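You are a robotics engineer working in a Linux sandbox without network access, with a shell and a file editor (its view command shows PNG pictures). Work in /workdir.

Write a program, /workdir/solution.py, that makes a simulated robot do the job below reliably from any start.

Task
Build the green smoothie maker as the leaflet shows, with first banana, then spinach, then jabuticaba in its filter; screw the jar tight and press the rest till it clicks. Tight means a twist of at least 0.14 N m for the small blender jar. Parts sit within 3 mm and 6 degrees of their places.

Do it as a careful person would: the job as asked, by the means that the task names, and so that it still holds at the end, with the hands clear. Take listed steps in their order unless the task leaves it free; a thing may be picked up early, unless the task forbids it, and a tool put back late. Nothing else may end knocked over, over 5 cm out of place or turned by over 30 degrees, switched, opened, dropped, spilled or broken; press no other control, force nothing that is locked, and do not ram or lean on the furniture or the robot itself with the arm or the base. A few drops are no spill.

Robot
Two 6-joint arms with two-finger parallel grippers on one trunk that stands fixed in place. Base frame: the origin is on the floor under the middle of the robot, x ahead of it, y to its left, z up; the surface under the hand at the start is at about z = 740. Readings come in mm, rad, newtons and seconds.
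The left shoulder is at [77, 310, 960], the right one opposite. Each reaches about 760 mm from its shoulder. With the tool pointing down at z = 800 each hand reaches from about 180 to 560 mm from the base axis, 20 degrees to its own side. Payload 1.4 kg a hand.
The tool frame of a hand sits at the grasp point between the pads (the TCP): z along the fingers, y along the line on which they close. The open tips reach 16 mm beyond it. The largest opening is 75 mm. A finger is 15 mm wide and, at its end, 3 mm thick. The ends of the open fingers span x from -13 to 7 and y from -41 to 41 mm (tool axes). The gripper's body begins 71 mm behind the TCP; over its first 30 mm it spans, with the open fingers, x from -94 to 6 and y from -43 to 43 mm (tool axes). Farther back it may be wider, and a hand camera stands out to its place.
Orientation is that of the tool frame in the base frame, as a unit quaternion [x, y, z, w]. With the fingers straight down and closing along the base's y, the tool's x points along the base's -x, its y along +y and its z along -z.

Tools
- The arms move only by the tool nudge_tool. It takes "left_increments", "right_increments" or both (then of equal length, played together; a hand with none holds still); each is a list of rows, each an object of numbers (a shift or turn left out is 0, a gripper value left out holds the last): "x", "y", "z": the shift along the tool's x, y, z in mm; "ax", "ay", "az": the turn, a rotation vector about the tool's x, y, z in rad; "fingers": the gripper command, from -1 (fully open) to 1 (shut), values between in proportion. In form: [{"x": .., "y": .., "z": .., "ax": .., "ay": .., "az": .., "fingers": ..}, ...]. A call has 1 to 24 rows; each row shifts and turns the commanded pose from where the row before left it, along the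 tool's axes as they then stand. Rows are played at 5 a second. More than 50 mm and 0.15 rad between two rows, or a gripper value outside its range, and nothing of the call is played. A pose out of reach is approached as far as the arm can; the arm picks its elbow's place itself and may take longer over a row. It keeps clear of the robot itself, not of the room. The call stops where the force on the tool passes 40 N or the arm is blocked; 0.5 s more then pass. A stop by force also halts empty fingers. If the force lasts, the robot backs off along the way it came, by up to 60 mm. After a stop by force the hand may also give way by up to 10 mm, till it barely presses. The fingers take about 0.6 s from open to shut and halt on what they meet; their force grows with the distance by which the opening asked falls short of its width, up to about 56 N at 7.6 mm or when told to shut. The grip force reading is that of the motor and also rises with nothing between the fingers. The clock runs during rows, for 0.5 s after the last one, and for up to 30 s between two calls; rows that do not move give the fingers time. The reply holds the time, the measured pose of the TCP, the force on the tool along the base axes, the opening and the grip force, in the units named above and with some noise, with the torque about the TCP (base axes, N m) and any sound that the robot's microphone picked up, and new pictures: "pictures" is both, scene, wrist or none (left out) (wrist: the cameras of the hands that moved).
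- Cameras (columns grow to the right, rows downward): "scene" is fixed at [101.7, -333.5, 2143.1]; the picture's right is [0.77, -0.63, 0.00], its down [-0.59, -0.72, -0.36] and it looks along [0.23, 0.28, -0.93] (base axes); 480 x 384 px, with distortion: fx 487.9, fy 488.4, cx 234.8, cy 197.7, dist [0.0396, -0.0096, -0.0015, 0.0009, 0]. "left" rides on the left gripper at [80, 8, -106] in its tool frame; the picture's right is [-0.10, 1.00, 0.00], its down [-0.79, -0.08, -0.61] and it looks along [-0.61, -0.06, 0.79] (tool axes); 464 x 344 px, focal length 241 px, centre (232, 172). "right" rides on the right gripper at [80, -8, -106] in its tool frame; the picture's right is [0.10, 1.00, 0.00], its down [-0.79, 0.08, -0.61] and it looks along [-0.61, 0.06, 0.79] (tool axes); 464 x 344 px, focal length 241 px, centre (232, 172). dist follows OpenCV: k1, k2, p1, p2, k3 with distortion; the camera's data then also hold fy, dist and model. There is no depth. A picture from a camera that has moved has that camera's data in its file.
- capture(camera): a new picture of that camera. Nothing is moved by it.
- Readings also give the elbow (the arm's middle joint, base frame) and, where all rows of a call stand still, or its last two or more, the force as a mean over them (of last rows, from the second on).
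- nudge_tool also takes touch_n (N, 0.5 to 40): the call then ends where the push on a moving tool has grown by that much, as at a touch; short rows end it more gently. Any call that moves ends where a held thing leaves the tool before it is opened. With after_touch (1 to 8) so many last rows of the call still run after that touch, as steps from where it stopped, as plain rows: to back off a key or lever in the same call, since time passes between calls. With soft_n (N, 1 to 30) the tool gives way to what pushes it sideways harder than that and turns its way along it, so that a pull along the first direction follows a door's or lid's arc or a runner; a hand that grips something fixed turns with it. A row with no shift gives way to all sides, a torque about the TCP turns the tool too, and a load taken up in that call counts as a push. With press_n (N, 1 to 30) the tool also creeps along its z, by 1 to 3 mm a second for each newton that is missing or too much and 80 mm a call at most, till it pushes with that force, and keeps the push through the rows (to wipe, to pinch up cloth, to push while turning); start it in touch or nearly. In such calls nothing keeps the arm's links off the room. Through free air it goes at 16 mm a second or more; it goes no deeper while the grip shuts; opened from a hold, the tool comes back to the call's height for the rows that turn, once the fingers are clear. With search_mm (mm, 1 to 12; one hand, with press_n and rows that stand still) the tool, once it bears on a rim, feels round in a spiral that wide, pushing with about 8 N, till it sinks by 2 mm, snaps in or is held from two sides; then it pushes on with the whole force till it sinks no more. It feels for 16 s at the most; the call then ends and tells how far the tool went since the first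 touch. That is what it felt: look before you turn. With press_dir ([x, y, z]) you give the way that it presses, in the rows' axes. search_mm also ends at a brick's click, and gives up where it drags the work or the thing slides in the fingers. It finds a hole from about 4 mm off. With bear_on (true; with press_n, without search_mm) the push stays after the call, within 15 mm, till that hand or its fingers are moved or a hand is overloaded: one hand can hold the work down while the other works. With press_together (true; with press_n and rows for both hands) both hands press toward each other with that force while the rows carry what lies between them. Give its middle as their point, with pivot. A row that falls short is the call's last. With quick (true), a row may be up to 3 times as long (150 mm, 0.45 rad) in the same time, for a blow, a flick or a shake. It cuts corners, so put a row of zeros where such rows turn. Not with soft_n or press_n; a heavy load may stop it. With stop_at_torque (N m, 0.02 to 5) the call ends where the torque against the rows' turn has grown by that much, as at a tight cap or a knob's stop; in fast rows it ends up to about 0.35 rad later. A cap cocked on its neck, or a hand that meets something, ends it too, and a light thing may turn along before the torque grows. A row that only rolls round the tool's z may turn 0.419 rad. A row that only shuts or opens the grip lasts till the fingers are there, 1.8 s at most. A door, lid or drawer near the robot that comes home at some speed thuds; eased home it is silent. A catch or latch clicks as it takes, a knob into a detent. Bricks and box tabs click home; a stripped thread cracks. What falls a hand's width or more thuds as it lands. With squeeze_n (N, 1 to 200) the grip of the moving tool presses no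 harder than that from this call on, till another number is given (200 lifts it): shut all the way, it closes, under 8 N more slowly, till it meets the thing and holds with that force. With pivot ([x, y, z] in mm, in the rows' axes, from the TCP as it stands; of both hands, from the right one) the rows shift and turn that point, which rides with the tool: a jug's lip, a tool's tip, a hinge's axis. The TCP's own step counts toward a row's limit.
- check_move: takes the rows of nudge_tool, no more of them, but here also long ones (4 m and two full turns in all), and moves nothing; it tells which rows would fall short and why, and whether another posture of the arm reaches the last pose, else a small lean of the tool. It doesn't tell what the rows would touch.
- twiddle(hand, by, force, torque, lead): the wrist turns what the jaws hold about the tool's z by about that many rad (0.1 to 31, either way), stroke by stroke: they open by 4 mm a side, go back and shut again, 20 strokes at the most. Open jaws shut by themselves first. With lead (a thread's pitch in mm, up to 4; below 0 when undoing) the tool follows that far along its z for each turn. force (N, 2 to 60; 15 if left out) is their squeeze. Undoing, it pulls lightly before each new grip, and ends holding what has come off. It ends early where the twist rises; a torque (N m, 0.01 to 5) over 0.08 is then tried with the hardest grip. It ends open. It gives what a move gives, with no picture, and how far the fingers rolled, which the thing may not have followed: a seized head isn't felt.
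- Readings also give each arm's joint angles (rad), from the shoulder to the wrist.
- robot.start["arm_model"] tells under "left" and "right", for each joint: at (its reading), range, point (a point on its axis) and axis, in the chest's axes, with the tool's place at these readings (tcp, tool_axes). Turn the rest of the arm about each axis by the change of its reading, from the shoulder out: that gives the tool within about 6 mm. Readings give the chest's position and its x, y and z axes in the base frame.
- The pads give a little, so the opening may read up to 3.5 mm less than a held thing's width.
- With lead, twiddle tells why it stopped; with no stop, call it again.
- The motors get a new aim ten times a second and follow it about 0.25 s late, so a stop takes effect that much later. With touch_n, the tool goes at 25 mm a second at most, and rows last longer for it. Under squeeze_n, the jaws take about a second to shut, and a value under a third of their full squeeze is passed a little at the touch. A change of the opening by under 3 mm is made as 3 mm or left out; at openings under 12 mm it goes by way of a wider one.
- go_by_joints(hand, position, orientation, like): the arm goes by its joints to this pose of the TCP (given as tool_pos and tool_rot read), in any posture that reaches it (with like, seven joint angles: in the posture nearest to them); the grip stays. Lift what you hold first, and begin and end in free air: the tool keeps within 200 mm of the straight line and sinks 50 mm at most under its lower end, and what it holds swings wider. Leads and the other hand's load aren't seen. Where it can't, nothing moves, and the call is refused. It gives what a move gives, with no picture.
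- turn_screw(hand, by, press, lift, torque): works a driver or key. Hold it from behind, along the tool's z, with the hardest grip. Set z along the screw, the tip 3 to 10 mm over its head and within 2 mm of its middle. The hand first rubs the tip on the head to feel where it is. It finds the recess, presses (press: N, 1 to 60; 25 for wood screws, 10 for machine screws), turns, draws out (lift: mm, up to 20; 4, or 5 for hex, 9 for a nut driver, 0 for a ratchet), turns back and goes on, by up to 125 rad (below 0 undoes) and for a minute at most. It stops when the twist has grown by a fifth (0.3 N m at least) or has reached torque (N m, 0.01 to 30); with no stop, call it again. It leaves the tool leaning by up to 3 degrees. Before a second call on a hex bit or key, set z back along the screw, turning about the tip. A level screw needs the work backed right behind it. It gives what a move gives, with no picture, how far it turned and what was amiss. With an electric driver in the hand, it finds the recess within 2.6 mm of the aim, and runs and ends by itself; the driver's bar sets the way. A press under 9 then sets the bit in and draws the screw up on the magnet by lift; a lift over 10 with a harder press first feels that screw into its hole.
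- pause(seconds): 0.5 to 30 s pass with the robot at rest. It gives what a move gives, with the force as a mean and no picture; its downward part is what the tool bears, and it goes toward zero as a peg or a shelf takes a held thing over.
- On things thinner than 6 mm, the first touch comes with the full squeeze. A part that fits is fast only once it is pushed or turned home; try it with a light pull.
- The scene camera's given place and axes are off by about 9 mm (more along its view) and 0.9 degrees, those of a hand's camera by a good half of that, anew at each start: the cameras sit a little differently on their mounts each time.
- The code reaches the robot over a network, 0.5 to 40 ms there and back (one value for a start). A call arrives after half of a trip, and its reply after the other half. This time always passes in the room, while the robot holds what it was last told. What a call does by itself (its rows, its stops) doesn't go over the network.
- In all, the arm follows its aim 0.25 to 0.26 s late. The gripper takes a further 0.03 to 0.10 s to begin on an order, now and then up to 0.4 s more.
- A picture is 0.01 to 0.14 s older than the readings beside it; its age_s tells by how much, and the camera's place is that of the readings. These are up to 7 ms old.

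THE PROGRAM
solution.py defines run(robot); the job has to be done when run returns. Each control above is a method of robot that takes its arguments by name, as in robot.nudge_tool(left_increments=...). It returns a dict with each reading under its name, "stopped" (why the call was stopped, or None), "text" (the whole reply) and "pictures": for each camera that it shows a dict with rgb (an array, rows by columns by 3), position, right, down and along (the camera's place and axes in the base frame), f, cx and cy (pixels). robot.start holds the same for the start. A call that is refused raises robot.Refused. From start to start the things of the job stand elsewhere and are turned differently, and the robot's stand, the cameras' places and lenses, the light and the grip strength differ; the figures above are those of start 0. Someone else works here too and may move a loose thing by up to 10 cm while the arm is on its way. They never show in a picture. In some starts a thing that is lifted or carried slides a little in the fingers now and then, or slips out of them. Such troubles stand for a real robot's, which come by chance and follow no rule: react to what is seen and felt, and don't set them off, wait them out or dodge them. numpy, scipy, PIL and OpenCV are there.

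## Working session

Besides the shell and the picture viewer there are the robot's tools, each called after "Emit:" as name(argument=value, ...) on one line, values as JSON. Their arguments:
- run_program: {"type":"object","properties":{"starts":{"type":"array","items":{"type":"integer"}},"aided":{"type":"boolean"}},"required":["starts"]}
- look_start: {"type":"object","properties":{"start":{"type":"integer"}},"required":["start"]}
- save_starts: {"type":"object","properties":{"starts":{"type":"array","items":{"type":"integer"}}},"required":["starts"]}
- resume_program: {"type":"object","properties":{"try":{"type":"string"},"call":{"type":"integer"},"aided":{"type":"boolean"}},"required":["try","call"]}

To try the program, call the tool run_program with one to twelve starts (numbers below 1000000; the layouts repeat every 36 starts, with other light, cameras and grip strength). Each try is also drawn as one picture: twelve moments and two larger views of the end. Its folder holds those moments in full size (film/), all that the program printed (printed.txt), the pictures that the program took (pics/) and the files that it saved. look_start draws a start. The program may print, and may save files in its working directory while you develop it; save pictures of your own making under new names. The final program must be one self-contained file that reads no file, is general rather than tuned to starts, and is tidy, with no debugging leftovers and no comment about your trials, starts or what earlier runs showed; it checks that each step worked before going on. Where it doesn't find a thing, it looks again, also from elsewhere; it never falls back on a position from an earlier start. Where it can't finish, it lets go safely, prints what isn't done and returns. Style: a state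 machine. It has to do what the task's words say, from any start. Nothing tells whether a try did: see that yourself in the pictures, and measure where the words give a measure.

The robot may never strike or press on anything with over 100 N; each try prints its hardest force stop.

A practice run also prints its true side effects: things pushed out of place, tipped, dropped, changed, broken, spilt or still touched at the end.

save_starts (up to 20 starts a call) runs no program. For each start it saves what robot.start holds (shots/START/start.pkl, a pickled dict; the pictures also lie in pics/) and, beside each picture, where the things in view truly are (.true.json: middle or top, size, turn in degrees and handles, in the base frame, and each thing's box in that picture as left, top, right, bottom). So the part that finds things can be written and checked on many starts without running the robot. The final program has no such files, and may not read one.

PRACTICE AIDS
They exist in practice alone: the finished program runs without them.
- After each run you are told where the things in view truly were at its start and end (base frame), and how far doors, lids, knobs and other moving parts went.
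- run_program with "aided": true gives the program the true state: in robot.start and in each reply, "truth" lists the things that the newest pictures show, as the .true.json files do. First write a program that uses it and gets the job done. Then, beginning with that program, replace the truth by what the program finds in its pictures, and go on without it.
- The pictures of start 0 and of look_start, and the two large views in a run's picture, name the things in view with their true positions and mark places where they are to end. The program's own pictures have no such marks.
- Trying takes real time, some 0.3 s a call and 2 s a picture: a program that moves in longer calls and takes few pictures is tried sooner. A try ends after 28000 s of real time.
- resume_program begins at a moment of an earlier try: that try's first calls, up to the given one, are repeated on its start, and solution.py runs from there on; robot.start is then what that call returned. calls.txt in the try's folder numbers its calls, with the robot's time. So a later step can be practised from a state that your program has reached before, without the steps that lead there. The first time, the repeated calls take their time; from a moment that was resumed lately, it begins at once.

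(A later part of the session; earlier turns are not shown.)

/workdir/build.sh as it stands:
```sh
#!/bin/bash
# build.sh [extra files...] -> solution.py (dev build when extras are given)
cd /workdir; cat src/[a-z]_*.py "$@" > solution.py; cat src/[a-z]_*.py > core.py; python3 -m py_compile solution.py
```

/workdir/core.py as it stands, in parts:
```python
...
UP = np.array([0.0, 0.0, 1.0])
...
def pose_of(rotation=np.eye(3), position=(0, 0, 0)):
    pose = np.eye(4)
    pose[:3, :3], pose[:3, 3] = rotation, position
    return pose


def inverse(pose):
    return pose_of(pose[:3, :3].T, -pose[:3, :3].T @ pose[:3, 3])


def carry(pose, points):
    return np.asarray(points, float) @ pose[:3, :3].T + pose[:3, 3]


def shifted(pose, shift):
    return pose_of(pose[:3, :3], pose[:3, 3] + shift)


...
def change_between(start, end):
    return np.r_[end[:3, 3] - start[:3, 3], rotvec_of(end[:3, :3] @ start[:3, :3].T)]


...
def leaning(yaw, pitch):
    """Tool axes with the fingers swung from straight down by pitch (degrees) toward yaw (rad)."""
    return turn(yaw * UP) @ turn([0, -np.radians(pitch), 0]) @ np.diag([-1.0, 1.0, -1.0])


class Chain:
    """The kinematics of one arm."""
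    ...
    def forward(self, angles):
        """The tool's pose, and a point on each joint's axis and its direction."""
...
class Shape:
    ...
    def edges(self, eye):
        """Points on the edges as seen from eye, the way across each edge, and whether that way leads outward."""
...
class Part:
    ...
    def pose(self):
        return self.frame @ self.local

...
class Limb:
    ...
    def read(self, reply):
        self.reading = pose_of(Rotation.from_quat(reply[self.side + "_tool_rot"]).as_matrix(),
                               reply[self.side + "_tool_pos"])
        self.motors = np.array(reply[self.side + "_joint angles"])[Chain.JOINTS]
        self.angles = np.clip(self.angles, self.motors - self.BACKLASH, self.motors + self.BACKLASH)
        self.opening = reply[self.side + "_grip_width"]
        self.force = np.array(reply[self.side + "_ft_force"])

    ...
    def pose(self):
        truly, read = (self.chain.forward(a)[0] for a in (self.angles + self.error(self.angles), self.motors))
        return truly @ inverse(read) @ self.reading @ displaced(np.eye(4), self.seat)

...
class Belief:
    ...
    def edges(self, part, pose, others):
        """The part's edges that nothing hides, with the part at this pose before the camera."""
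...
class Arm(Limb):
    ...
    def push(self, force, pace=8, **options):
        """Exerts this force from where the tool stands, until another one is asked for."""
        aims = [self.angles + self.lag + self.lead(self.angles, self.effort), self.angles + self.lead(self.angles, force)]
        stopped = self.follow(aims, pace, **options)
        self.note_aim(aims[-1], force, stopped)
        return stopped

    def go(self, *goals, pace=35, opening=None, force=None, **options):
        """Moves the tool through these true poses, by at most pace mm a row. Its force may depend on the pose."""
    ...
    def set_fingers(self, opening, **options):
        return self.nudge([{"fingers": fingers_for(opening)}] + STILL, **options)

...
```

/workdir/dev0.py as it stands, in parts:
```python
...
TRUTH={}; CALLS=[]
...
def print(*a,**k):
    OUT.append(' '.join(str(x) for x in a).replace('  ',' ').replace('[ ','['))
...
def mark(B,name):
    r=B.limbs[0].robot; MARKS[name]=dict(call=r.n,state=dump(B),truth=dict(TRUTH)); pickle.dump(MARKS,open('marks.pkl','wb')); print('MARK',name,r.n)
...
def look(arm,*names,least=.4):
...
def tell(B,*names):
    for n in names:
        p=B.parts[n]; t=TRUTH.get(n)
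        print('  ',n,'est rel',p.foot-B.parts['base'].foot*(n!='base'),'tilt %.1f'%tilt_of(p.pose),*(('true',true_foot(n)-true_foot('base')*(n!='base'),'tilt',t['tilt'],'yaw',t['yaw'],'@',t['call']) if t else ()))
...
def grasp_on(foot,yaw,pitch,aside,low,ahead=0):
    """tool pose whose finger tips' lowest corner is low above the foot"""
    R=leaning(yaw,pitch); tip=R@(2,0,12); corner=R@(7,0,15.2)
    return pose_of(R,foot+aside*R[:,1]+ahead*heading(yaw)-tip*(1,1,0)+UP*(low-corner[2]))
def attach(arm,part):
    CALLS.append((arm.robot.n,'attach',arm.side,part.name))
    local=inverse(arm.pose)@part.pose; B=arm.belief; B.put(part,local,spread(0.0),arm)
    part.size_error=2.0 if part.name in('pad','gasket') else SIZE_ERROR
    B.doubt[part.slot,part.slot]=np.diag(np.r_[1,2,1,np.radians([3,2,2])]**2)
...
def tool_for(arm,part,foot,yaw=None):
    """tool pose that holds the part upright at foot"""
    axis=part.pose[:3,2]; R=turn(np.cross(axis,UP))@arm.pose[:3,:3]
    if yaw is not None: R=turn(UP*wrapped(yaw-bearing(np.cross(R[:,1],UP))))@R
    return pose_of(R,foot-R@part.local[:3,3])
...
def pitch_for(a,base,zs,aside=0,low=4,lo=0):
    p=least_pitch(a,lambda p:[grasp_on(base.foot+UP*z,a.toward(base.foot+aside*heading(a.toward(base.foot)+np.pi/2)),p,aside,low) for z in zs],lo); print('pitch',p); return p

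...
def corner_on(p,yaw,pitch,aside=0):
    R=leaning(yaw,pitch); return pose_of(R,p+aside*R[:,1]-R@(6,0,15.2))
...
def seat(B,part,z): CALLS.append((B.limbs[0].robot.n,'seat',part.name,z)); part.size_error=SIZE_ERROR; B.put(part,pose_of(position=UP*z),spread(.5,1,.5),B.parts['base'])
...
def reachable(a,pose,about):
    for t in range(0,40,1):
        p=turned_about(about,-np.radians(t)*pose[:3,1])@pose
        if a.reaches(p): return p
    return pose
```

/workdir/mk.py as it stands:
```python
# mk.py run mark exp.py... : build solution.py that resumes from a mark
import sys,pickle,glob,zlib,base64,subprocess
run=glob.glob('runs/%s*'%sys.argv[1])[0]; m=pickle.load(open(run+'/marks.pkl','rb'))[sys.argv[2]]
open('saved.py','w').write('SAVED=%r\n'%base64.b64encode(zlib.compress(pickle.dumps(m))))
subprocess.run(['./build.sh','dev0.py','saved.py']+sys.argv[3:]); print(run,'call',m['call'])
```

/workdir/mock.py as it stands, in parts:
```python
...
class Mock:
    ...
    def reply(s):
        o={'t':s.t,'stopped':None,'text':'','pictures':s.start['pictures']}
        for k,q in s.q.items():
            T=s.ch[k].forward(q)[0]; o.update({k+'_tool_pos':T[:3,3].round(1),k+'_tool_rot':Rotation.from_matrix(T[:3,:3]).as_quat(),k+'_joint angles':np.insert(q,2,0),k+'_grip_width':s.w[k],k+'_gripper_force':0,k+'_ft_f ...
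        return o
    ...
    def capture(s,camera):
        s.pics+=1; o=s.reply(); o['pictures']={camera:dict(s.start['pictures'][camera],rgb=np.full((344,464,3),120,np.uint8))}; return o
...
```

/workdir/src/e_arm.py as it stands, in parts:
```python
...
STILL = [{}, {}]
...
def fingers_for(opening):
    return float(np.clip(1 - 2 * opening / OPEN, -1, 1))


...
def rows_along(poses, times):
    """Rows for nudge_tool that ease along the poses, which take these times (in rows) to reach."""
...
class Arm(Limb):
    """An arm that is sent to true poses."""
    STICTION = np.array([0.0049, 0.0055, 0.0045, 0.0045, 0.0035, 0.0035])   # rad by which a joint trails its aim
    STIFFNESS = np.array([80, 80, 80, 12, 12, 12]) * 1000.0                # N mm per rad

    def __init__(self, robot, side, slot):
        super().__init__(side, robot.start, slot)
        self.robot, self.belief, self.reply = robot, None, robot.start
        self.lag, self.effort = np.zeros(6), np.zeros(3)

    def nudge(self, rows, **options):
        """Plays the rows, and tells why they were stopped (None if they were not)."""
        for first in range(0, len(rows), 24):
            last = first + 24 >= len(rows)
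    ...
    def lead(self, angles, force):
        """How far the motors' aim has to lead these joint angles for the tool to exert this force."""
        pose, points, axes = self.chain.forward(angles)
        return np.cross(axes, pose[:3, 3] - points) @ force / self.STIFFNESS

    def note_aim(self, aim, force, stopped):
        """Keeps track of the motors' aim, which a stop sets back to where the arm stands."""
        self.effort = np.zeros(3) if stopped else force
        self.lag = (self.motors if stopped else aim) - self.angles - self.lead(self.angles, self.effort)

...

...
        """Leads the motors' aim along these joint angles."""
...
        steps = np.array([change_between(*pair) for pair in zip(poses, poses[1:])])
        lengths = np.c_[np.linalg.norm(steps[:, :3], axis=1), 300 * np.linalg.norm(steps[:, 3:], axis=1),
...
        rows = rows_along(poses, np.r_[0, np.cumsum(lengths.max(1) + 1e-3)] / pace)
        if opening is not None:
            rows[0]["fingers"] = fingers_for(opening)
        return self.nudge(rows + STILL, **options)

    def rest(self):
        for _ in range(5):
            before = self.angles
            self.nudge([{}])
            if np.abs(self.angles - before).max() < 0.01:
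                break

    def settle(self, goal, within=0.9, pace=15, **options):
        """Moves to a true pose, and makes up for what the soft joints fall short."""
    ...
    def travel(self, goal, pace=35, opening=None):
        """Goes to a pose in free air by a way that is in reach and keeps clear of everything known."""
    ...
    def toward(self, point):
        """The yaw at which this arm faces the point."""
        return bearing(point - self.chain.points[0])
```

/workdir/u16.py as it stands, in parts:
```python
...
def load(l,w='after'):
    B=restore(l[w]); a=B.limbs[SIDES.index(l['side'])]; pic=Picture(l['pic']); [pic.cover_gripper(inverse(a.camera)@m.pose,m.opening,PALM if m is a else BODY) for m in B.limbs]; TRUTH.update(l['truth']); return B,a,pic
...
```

View /workdir/v/a.png

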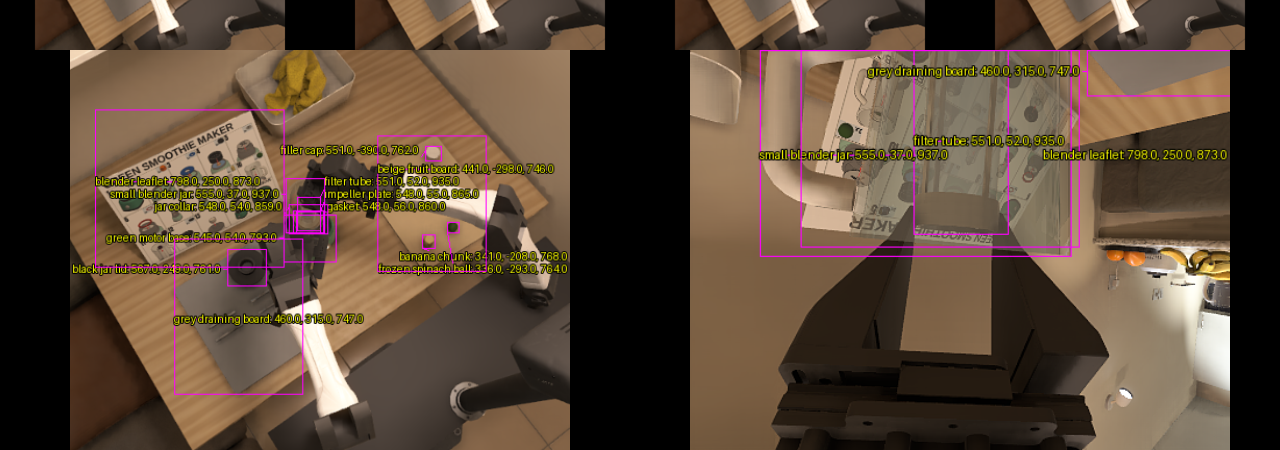

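```bash
cd /workdir && cat > x3.py <<'EOF'
def experiment(B,L,R,P):
    base=P['base']; jar=P['jar']; f=P['filter']; refs=('base','collar'); R.robot.n=438
    def ft():
        R.robot.capture(camera='left'); t=TRUTH['filter']; return 'off %s z %s tilt %d imp %s'%(np.array(t['centre'][:2])-TRUTH['collar']['centre'][:2],np.array(t['foot_top_z'])-832,t['tilt'],np.array(TRUTH['impeller']['centre'][:2])-TRUTH['collar']['centre'][:2])
    print(ft()); p0=R.pose
    R.go(shifted(p0,UP*2),pace=3); R.go(shifted(p0,UP*8),pace=3);print(ft())
    for k in range(2):
        off=np.r_[np.array(TRUTH['filter']['centre'][:2])-TRUTH['collar']['centre'][:2],0]
        R.go(shifted(R.pose,-off),pace=2); print(ft())
    R.go(shifted(R.pose,UP*(p0[2,3]-R.pose[2,3]-10)),pace=2); print('down',ft(),R.force)
    for n in (3,8,13):
        st=R.push(-UP*n); print(n,ft(),R.force)
        if st or R.reply.get('heard'): break
    R.push(0*UP); R.set_fingers(52); print(ft()); R.go(shifted(R.pose,UP*45),pace=8); print(ft()); mark(B,'filter in')
EOF
python3 mk.py 033 'filter on' x3.py
```

```text
runs/033_start1 call 408
```

Emit:
resume_program(try="033_start1", call=438, aided=true)

```text
start 1: the program ran to its end; ended at 693 s after 22 calls; force stops 0; side effects: none; picture: runs/034_start1/film.png
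truly, at the start (base frame, mm): green motor base middle [545.0, 54.0, 793.0], turned -78.0 degrees; jar pad middle [462.0, 385.0, 758.0], turned -91.0 degrees; impeller plate middle [353.0, 362.0, 759.0], turned -91.0 degrees; gasket middle [459.0, 250.0, 757.0], turned -91.0 degrees; filter tube middle [456.0, -384.0, 817.0], turned -93.0 degrees; banana chunk middle [341.0, -208.0, 768.0], turned -93.0 degrees; frozen spinach ball middle [336.0, -293.0, 764.0], turned -93.0 degrees; frozen jabuticaba middle [331.0, -378.0, 763.0], turned -93.0 degrees; drive clutch middle [344.0, 227.0, 756.0], turned -91.0 degrees; jar collar middle [570.0, 384.0, 769.0], turned -91.0 degrees; small blender jar middle [543.0, -263.0, 823.0], turned -93.0 degrees; black jar lid middle [567.0, 249.0, 761.0], turned -91.0 degrees; filler cap middle [551.0, -390.0, 762.0], turned -93.0 degrees; beige fruit board middle [441.0, -298.0, 746.0], turned -93.0 degrees; grey draining board middle [460.0, 315.0, 747.0], turned -91.0 degrees
truly, at the end (base frame, mm): green motor base middle [545.0, 54.0, 793.0], turned -78.0 degrees; impeller plate middle [547.0, 55.0, 865.0], turned -138.0 degrees; gasket middle [548.0, 54.0, 860.0], turned -106.0 degrees; filter tube middle [547.0, 55.0, 927.0], turned -45.0 degrees; banana chunk middle [341.0, -208.0, 768.0], turned -93.0 degrees; frozen spinach ball middle [336.0, -293.0, 764.0], turned -93.0 degrees; frozen jabuticaba middle [331.0, -378.0, 763.0], turned -93.0 degrees; jar collar middle [548.0, 55.0, 859.0], turned -143.0 degrees; small blender jar middle [556.0, 37.0, 937.0], turned -67.0 degrees; black jar lid middle [567.0, 249.0, 761.0], turned -91.0 degrees; filler cap middle [551.0, -390.0, 762.0], turned -93.0 degrees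; grey draining board middle [460.0, 315.0, 747.0], turned -91.0 degrees; blender leaflet middle [798.0, 250.0, 873.0], turned -96.0 degrees
```

```bash
cd /workdir && cat runs/034*/log.txt | cut -c1-200
```

```text
off [3. -2.] z [33. 173.] tilt 1 imp [0. 1.]
off [1. -3.] z [39. 179.] tilt 1 imp [0. 1.]
off [-1. -2.] z [39. 179.] tilt 1 imp [0. 1.]
off [-1. -1.] z [39. 179.] tilt 1 imp [0. 1.]
down off [0. 1.] z [28. 169.] tilt 2 imp [0. 1.] [2.5 1.6 1.8]
3 off [-1. 1.] z [28. 169.] tilt 2 imp [0. 1.] [0.6 0.7 4.2]
8 off [0. 2.] z [27. 169.] tilt 3 imp [0. 1.] [0.9 0.3 8.3]
  #453 t687 r {} f [-0.2 -0.1 -0.9] tq [0.06, -0.06, 0.0] w 40.5 gf 28.0 p [548.7  62.9 1009.9] | stopped in row 10 (right hand): the arm was blocked; the commanded pose is now the measured one
13 off [3. 3.] z [27. 172.] tilt 5 imp [0. 1.] [-0.2 -0.1 -0.9]
off [-1. 0.] z [26. 165.] tilt 0 imp [-1. 0.]
off [-1. 0.] z [26. 165.] tilt 0 imp [-1. 0.]
MARK filter in 460
real s 57 cpu 1
```

```bash
cd /workdir
cat > t4.py <<'EOF'
import pickle,glob,numpy as np
from core import *
np.set_printoptions(precision=2,suppress=True,linewidth=200)
st=pickle.load(open('shots/1/start.pkl','rb'))
for f,side,ids in (('021','left',range(112,121)),('021','left',range(41,47)),('032','left',range(340,348)),('029','right',range(363,370))):
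    C=[c for c in pickle.load(open(glob.glob('runs/%s*/calls.pkl'%f)[0],'rb')) if c[1]=='nudge_tool' and c[0] in ids]
    ch=Chain(st['arm_model'][side],np.array(st['chest position'])); q0=None
    for c in C:
        q=np.array(c[3][side+'_joint angles'])[Chain.JOINTS]; F=-np.array(c[3][side+'_ft_force']); T=-np.array(c[3][side+'_wrist_torque']); pose,pts,ax=ch.forward(q); tau=np.cross(ax,pose[:3,3]-pts)@F/1000+ax@T
        if q0 is None or np.linalg.norm(F)<2.5: q0=q
        print(f,c[0],'F',F,'tau',tau,'dq mrad',(q-q0)*1000)
EOF
python3 t4.py
```

```text
021 113 F [ 0.6  0.8 -0.8] tau [-0.52  0.39  0.2   0.    0.15 -0.06] dq mrad [0. 0. 0. 0. 0. 0.]
021 114 F [-0.5  0.7 -0.9] tau [-0.18  0.57  0.52  0.28  0.05 -0.05] dq mrad [0. 0. 0. 0. 0. 0.]
021 115 F [-1.3  1.3 -2.1] tau [-0.33  1.19  1.09  0.52  0.14 -0.03] dq mrad [  2.  -7.  21. -25.   0.   0.]
021 116 F [-0.7  0.1 -9.3] tau [ 0.12  4.88  3.17  0.82  0.07 -0.05] dq mrad [  2.  -5.  32. -32.  -7.   0.]
021 117 F [  0.4  -0.1 -14.2] tau [-0.07  7.41  4.56  1.01  0.09 -0.02] dq mrad [  0.  -7.  46. -41. -14.   0.]
021 118 F [ -0.   -0.  -20.4] tau [-0.01 10.62  6.61  1.51  0.19 -0.1 ] dq mrad [  2.  -3.  58. -46. -14.  -2.]
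021 119 F [ 4.8 -2.1 -2.7] tau [-0.22  1.05 -0.41 -0.94  0.09  0.  ] dq mrad [  0. -19.  54. -53. -12.  -2.]
021 120 F [ 2.  -2.  -2.7] tau [ 0.46  1.25  0.24 -0.36 -0.1   0.03] dq mrad [  0. -17.  53. -51. -14.  -2.]
021 42 F [-0.4 -0.  -0.7] tau [ 0.09  0.36  0.29  0.1  -0.05  0.03] dq mrad [0. 0. 0. 0. 0. 0.]
021 43 F [-1.   0.4 -1. ] tau [ 0.05  0.63  0.63  0.33  0.01 -0.  ] dq mrad [0. 0. 0. 0. 0. 0.]
021 44 F [  1.3   0.6 -16. ] tau [-0.64  8.32  5.05  1.14  0.24 -0.06] dq mrad [ -2.   8.  14. -12.  -3.  -5.]
021 45 F [ 0.4  0.2 -1.8] tau [-0.18  0.96  0.57  0.13  0.01 -0.01] dq mrad [0. 0. 0. 0. 0. 0.]
021 46 F [-0.  -0.4 -0.6] tau [ 0.21  0.28  0.14 -0.   -0.11  0.02] dq mrad [0. 0. 0. 0. 0. 0.]
032 340 F [ 1.6  1.  -1.1] tau [-0.84  0.47  0.1   0.1   0.32 -0.08] dq mrad [0. 0. 0. 0. 0. 0.]
032 342 F [ 0.7 -0.3 -6.8] tau [-0.01  3.3   2.46  1.4   0.13 -0.09] dq mrad [0. 4. 4. 0. 4. 7.]
032 344 F [ 3.5 -2.  -2.3] tau [ 0.12  1.09 -0.11  0.21  0.09 -0.01] dq mrad [  0.   0.  10. -50.  -6.   3.]
032 346 F [ 0.7 -0.6 -1.4] tau [ 0.11  0.68  0.33  0.24  0.03 -0.06] dq mrad [0. 0. 0. 0. 0. 0.]
032 347 F [  0.2   0.4 -11.3] tau [-0.24  5.53  4.45  2.46  0.25 -0.06] dq mrad [ 0.  2.  8. 10. -2.  0.]
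029 363 F [-1.8  0.6 -0. ] tau [ 0.89 -0.08  0.17  0.21 -0.27  0.09] dq mrad [0. 0. 0. 0. 0. 0.]
029 364 F [ 0.8  0.6 -0.5] tau [-0.04  0.34  0.05 -0.1   0.06  0.  ] dq mrad [0. 0. 0. 0. 0. 0.]
029 365 F [1.5 0.8 0.7] tau [-0.19 -0.37 -0.62 -0.49  0.07 -0.11] dq mrad [0. 0. 0. 0. 0. 0.]
029 367 F [  4.1   0.8 -10.6] tau [-1.09  5.82  3.34  0.59  0.95 -0.24] dq mrad [-5.  4.  9. -5.  5.  3.]
029 369 F [  1.3  -0.5 -12.4] tau [-0.68  6.61  4.62  1.49  0.66 -0.08] dq mrad [  23.  -37.   89. -110.  103.  124.]
```

```bash
cd /workdir && python3 - <<'EOF'
s=open('src/e_arm.py').read()
a=s.index('    def follow('); b=s.index('    def rest(')
s=s[:a]+'''    def rows_for(self, aims, pace):
        """The rows that lead the motors' aim along these joint angles."""
        poses = [self.chain.forward(angles)[0] for angles in aims]
        steps = np.array([change_between(*pair) for pair in zip(poses, poses[1:])])
        lengths = np.c_[np.linalg.norm(steps[:, :3], axis=1), 300 * np.linalg.norm(steps[:, 3:], axis=1),
                        280 * np.abs(np.diff(aims, axis=0))]
        return rows_along(poses, np.r_[0, np.cumsum(lengths.max(1) + 1e-3)] / pace)

    def follow(self, aims, pace, opening=None, **options):
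        rows = self.rows_for(aims, pace)
        if opening is not None:
            rows[0]["fingers"] = fingers_for(opening)
        return self.nudge(rows + STILL, **options)

    def press(self, newtons):
        """Presses straight down for a moment, from a light touch. Tells whether a click was heard."""
        aim = self.angles + self.lag + self.lead(self.angles, self.effort)
        aims = np.linspace(aim, self.angles + self.lead(self.angles, -newtons * UP) * (1 + self.FLEX), 7)
        pace = max(1.4 * newtons, 12)
        stopped = self.nudge(self.rows_for(aims, pace) + 2 * STILL + self.rows_for(aims[::-1], pace) + STILL)
        self.note_aim(aim, self.effort, stopped)
        return "heard" in self.reply

'''+s[b:]
s=s.replace('''# N mm per rad
''','''# N mm per rad
    FLEX = np.array([0.1, 0.065, 0.16, 0, 0, 0])                           # share by which the links give as well
''')
open('src/e_arm.py','w').write(s)
EOF
cat > x3.py <<'EOF'
def experiment(B,L,R,P):
    base=P['base']; jar=P['jar']; f=P['filter']; refs=('base','collar')
    seat(B,f,26); yb=R.toward(base.foot)
    def ft(n):
        R.robot.capture(camera='left'); t=TRUTH[n]; return '%s off %s z %s tilt %d size %s'%(n,np.array(t['centre'][:2])-TRUTH['collar']['centre'][:2],np.array(t['foot_top_z'])-832,t['tilt'],t['size'])
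    g=lambda up: corner_on(base.foot+UP*(165+up),yb,50)
    R.go(g(30),opening=34); look(R,'filter','jar',least=.25); R.settle(g(5),pace=6); look(R,'filter','jar',least=.25); look(L,*refs,'filter',least=.25); R.go(g(-1),pace=3); R.push(-UP*2); print(ft('filter'))
    p=R.pose; R.press(24); print(ft('filter'),change_between(p,R.pose)[:3]); R.push(0*UP); R.go(g(40),pace=10); mark(B,'filter pressed')
    for n,low,pk in (('banana',27,None),('spinach',10,25),('jabuticaba',9,25)):
        q=P[n]; pitch=pitch_for(R,base,(150,175),low=low,lo=30); pk=pk or pitch; yaw=R.toward(q.foot); g=lambda: grasp_on(q.foot,yaw,pk,0,low)
        R.travel(grasp_on(q.foot,yaw,15,0,low+110),opening=48); look(R)
        R.go(shifted(g(),UP*45),pace=20); look(R,n); R.settle(g(),pace=6); look(R,n); tell(B,n)
        R.set_fingers(0,squeeze_n=3.5); attach(R,q); R.go(shifted(R.pose,UP*40),pace=10); look(R,n); tell(B,n); print('in hand',q.local[:3,3])
        if n!='banana':
            c=carry(q.local,UP*q.shape.radius); q.local=grasp=inverse(grasp_on(np.zeros(3),0,pitch,0,low)); q.local[:3,3]=c-q.local[:3,2]*q.shape.radius
        at=lambda h: reachable(R,tool_for(R,q,base.foot+UP*h,yb) if n=='banana' else pose_of(leaning(yb,pitch),base.foot+UP*h-leaning(yb,pitch)@q.local[:3,3]),base.foot+UP*h)
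        R.travel(at(205)); look(L,*refs,n); R.settle(at(172),pace=6); look(L,*refs,'filter',n,least=.25); look(R,'filter','jar',n,least=.25); R.go(at(171),pace=3); print(ft(n)); tell(B,n)
        R.go(at(152 if n=='banana' else 161),pace=2); print(ft(n)); R.set_fingers(42); R.go(shifted(R.pose,UP*35),pace=10); print(ft(n)); q.local=None; q.carrier=None; look(L,*refs); mark(B,n+' in')
EOF
python3 mk.py 034 'filter in' x3.py && python3 mock.py 1 | tail -28 | cut -c1-150
```

```text
runs/034_start1 call 460
filter off [-1. 0.] z [26. 165.] tilt 0 size [61.0, 61.0, 139.0]
filter off [-1. 0.] z [26. 165.] tilt 0 size [61.0, 61.0, 139.0] [0. -0. -0.]
MARK filter pressed 476
pitch 52
in hand [30.2 -0. 31. ]
banana off [-207. -263.] z [-84. -44.] tilt 0 size [28.0, 28.0, 40.0]
banana off [-207. -263.] z [-84. -44.] tilt 0 size [28.0, 28.0, 40.0]
banana off [-207. -263.] z [-84. -44.] tilt 0 size [28.0, 28.0, 40.0]
MARK banana in 510
pitch 50
in hand [12.5 -1.3 26.9]
spinach off [-212. -348.] z [-82. -53.] tilt 0 size [29.0, 29.0, 29.0]
spinach off [-212. -348.] z [-82. -53.] tilt 0 size [29.0, 29.0, 29.0]
spinach off [-212. -348.] z [-82. -53.] tilt 0 size [29.0, 29.0, 29.0]
MARK spinach in 544
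pitch 50
in hand [11.7 -1.7 26. ]
jabuticaba off [-217. -433.] z [-82. -55.] tilt 0 size [27.0, 27.0, 27.0]
jabuticaba off [-217. -433.] z [-82. -55.] tilt 0 size [27.0, 27.0, 27.0]
jabuticaba off [-217. -433.] z [-82. -55.] tilt 0 size [27.0, 27.0, 27.0]
MARK jabuticaba in 579
real s 2 cpu 3
sim t 176 calls 81 pics 38
```

Emit:
resume_program(try="034_start1", call=460, aided=true)

```text
start 1: the program ran to its end; ended at 883 s after 119 calls; force stops 0; side effects: none; picture: runs/035_start1/film.png
truly, at the start (base frame, mm): green motor base middle [545.0, 54.0, 793.0], turned -78.0 degrees; jar pad middle [462.0, 385.0, 758.0], turned -91.0 degrees; impeller plate middle [353.0, 362.0, 759.0], turned -91.0 degrees; gasket middle [459.0, 250.0, 757.0], turned -91.0 degrees; filter tube middle [456.0, -384.0, 817.0], turned -93.0 degrees; banana chunk middle [341.0, -208.0, 768.0], turned -93.0 degrees; frozen spinach ball middle [336.0, -293.0, 764.0], turned -93.0 degrees; frozen jabuticaba middle [331.0, -378.0, 763.0], turned -93.0 degrees; drive clutch middle [344.0, 227.0, 756.0], turned -91.0 degrees; jar collar middle [570.0, 384.0, 769.0], turned -91.0 degrees; small blender jar middle [543.0, -263.0, 823.0], turned -93.0 degrees; black jar lid middle [567.0, 249.0, 761.0], turned -91.0 degrees; filler cap middle [551.0, -390.0, 762.0], turned -93.0 degrees; beige fruit board middle [441.0, -298.0, 746.0], turned -93.0 degrees; grey draining board middle [460.0, 315.0, 747.0], turned -91.0 degrees
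truly, at the end (base frame, mm): green motor base middle [545.0, 54.0, 793.0], turned -78.0 degrees; gasket middle [548.0, 54.0, 860.0], turned -106.0 degrees; filter tube middle [548.0, 53.0, 927.0], turned -48.0 degrees; banana chunk middle [547.0, 54.0, 896.0], turned -76.0 degrees; frozen spinach ball middle [548.0, 52.0, 930.0], turned -60.0 degrees; frozen jabuticaba middle [550.0, 51.0, 958.0], turned -43.0 degrees; jar collar middle [549.0, 55.0, 859.0], turned -142.0 degrees; small blender jar middle [556.0, 37.0, 937.0], turned -66.0 degrees; black jar lid middle [567.0, 249.0, 761.0], turned -91.0 degrees; filler cap middle [551.0, -390.0, 762.0], turned -93.0 degrees; grey draining board middle [460.0, 315.0, 747.0], turned -91.0 degrees; blender leaflet middle [798.0, 250.0, 873.0], turned -96.0 degrees
```

```bash
cd /workdir && cat runs/035*/log.txt | cut -c1-240
```

```text
look0 #463 r filt 0.16 [-2.2 6.2 -1.3] jar 0.27 [-0.1 4.8 -2.5]
look1 #468 r filt 0.14 [-2.2 1.9 3.5] jar 0.29 [4.  4.8 -1.5]
look2 #469 l base 0.66 [0.5 -0.1 -0.2] coll 0.71 [0.2 0.1 -0.5] filt 0.20 [-1.9 1.6 1.5]
filter off [-1. 0.] z [26. 165.] tilt 0 size [61.0, 61.0, 139.0]
filter off [0. -7.] z [25. 169.] tilt 4 size [61.0, 61.0, 139.0] [-1.9  0.7 -13.7]
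MARK filter pressed 477
pitch 52
look3 #480 r bana 0.57 cap 0.47
look4 #483 r bana 0.60 [-1.2 0.3 -0.4]
look5 #488 r bana 0.53 [-0.8 0.9 -2. ]
  banana est rel [-207.1 -262.  -84.8] tilt 0.0 true [-207.9 -262.8 -84. ] tilt 0 yaw -93.0 @ 488
  #489 t745 r {'squeeze_n': 3.5} f [0.1 0.3 0.7] tq [0.01, -0.02, 0.05] w 26.9 gf 7.5 p [334.6 -213.2 786.4] | 
look6 #492 r bana 0.72 [0.9 -1.5 -0.1]
  banana est rel [-208.3 -263.6 -45.8] tilt 0.4 true [-209.9 -265.8 -46. ] tilt 0 yaw -94.0 @ 492
in hand [24.3 0. 33.2]
look7 #496 l base 0.66 [0.2 -0.2 -0.2] coll 0.73 [0. 0.2 0.1] bana 0.88 [0.9 -1.9 -1. ]
look8 #501 l base 0.65 [0.5 -0.5 -0.6] coll 0.72 [0.1 0.1 -0.1] filt 0.21 [-0.5 -0.7 1.4] bana 0.65 [1. -1.4 -0.7]
look9 #502 r filt 0.18 [0.1 -0.7 0.6] jar 0.28 [1.9 -0.1 -1.1] bana 0.78 [-0.5 -0.5 0.2]
banana off [-2. 0.] z [174. 215.] tilt 1 size [28.0, 28.0, 40.0]
  banana est rel [0.5  0. 174.4] tilt 0.7 true [-1.9  0.2 175. ] tilt 1 yaw -76.0 @ 504
banana off [-2. -1.] z [154. 195.] tilt 0 size [28.0, 28.0, 40.0]
  #507 t774 r {} f [2.  0.5 -0.8] tq [-0.02, -0.01, 0.0] w 41.9 gf 0.1 p [540.6  50.9 1029.1] | heard: thud
banana off [-2. -2.] z [44. 84.] tilt 0 size [28.0, 28.0, 40.0]
look10 #511 l base 0.72 [0.4 -0.5 -0.5] coll 0.73 [0.1 0. -0.1]
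MARK banana in 511
pitch 50
look11 #514 r spin 0.69 jabu 0.74
look12 #517 r spin 0.64 [-2.7 0.2 2.4]
look13 #522 r spin 0.63 [-2.9 0.1 1.8]
  spinach est rel [-212.2 -347.  -82.6] tilt 0.0 true [-212.9 -347.8 -82.3] tilt 0 yaw -93.0 @ 522
  #523 t799 r {'squeeze_n': 3.5} f [0.  1.3 -0.1] tq [0.0, 0.04, -0.04] w 27.6 gf 6.5 p [333.2 -294.4 773.3] | 
look14 #526 r spin 0.78 [-4.1 -0.1 2.2]
  spinach est rel [-212.9 -347.1 -43.3] tilt 1.1 true [-213.9 -347.8 -42.3] tilt 1 yaw -94.0 @ 526
in hand [7.7 -0.1 24.8]
look15 #530 l base 0.67 [0.5 -0.6 -0.7] coll 0.72 [0.1 0. -0.1] spin 0.60 [0.3 -1.3 -0.7]
look16 #535 l base 0.66 [0.6 -0.7 -0.8] coll 0.72 [0.2 -0.1 -0.2] filt 0.19 [-0.1 -0.8 1.2] spin 0.66 [0.8 -1.2 -0.4]
look17 #536 r filt 0.15 [1.3 0.9 -3.3] jar 0.35 [1.2 0.6 -0.8] spin 0.82 [-3.6 -2.9 0.5]
spinach off [-3. 0.] z [164. 203.] tilt 24 size [29.0, 29.0, 29.0]
  spinach est rel [-0.  -0.6 168.5] tilt 0.1 true [-2.9  0.2 168.7] tilt 24 yaw -60.0 @ 538
spinach off [-3. 1.] z [154. 193.] tilt 24 size [29.0, 29.0, 29.0]
spinach off [0. -4.] z [77. 120.] tilt 29 size [29.0, 29.0, 29.0]
look18 #545 l base 0.71 [0.9 -1. -1.1] coll 0.73 [0.4 -0.4 -0.5]
MARK spinach in 545
pitch 50
look19 #549 r jabu 0.79 cap 0.47
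look20 #552 r jabu 0.61 [-3.  1.5 3.1]
look21 #556 r jabu 0.73 [-3.  0.8 2.2]
  jabuticaba est rel [-216.8 -432.2 -82.6] tilt 0.0 true [-217.9 -432.8 -82.1] tilt 0 yaw -93.0 @ 556
  #557 t851 r {'squeeze_n': 3.5} f [0.3 -0.7 0.1] tq [0.03, 0.02, 0.03] w 25.5 gf 7.1 p [329.8 -379.8 773.4] | 
look22 #560 r jabu 0.69 [-2.3 0.6 2. ]
  jabuticaba est rel [-219.1 -431.6 -43.6] tilt 0.4 true [-219.9 -431.8 -44.1] tilt 0 yaw -93.0 @ 560
in hand [9.8 -0.1 23.6]
look23 #564 l base 0.61 [0.1 -0.5 -0.4] coll 0.71 [-0.2 -0.1 0.1] jabu 0.91 [1.2 -2.7 -0.7]
look24 #569 l base 0.62 [0.3 -0.7 -0.6] coll 0.71 [-0.1 -0.2 -0. ] filt 0.23 [-0.7 -1.2 1.2] jabu 0.55 [-3.  2.9 0.2]
look25 #570 r filt 0.16 [-0.9 1.5 -0.2] jar 0.35 [0.1 1.7 -0.7] jabu 0.40 [-0.2 -0.1 0.3]
jabuticaba off [-3. 1.] z [172. 211.] tilt 25 size [27.0, 27.0, 27.0]
  jabuticaba est rel [-0.1  0.3 177.4] tilt 1.3 true [-2.9  1.2 177.9] tilt 25 yaw -42.0 @ 572
jabuticaba off [-4. 1.] z [155. 193.] tilt 24 size [27.0, 27.0, 27.0]
jabuticaba off [1. -4.] z [105. 148.] tilt 31 size [27.0, 27.0, 27.0]
look26 #579 l base 0.62 [0.1 -0.5 -0.4] coll 0.73 [-0. -0.2 -0.1]
MARK jabuticaba in 579
real s 223 cpu 8
```

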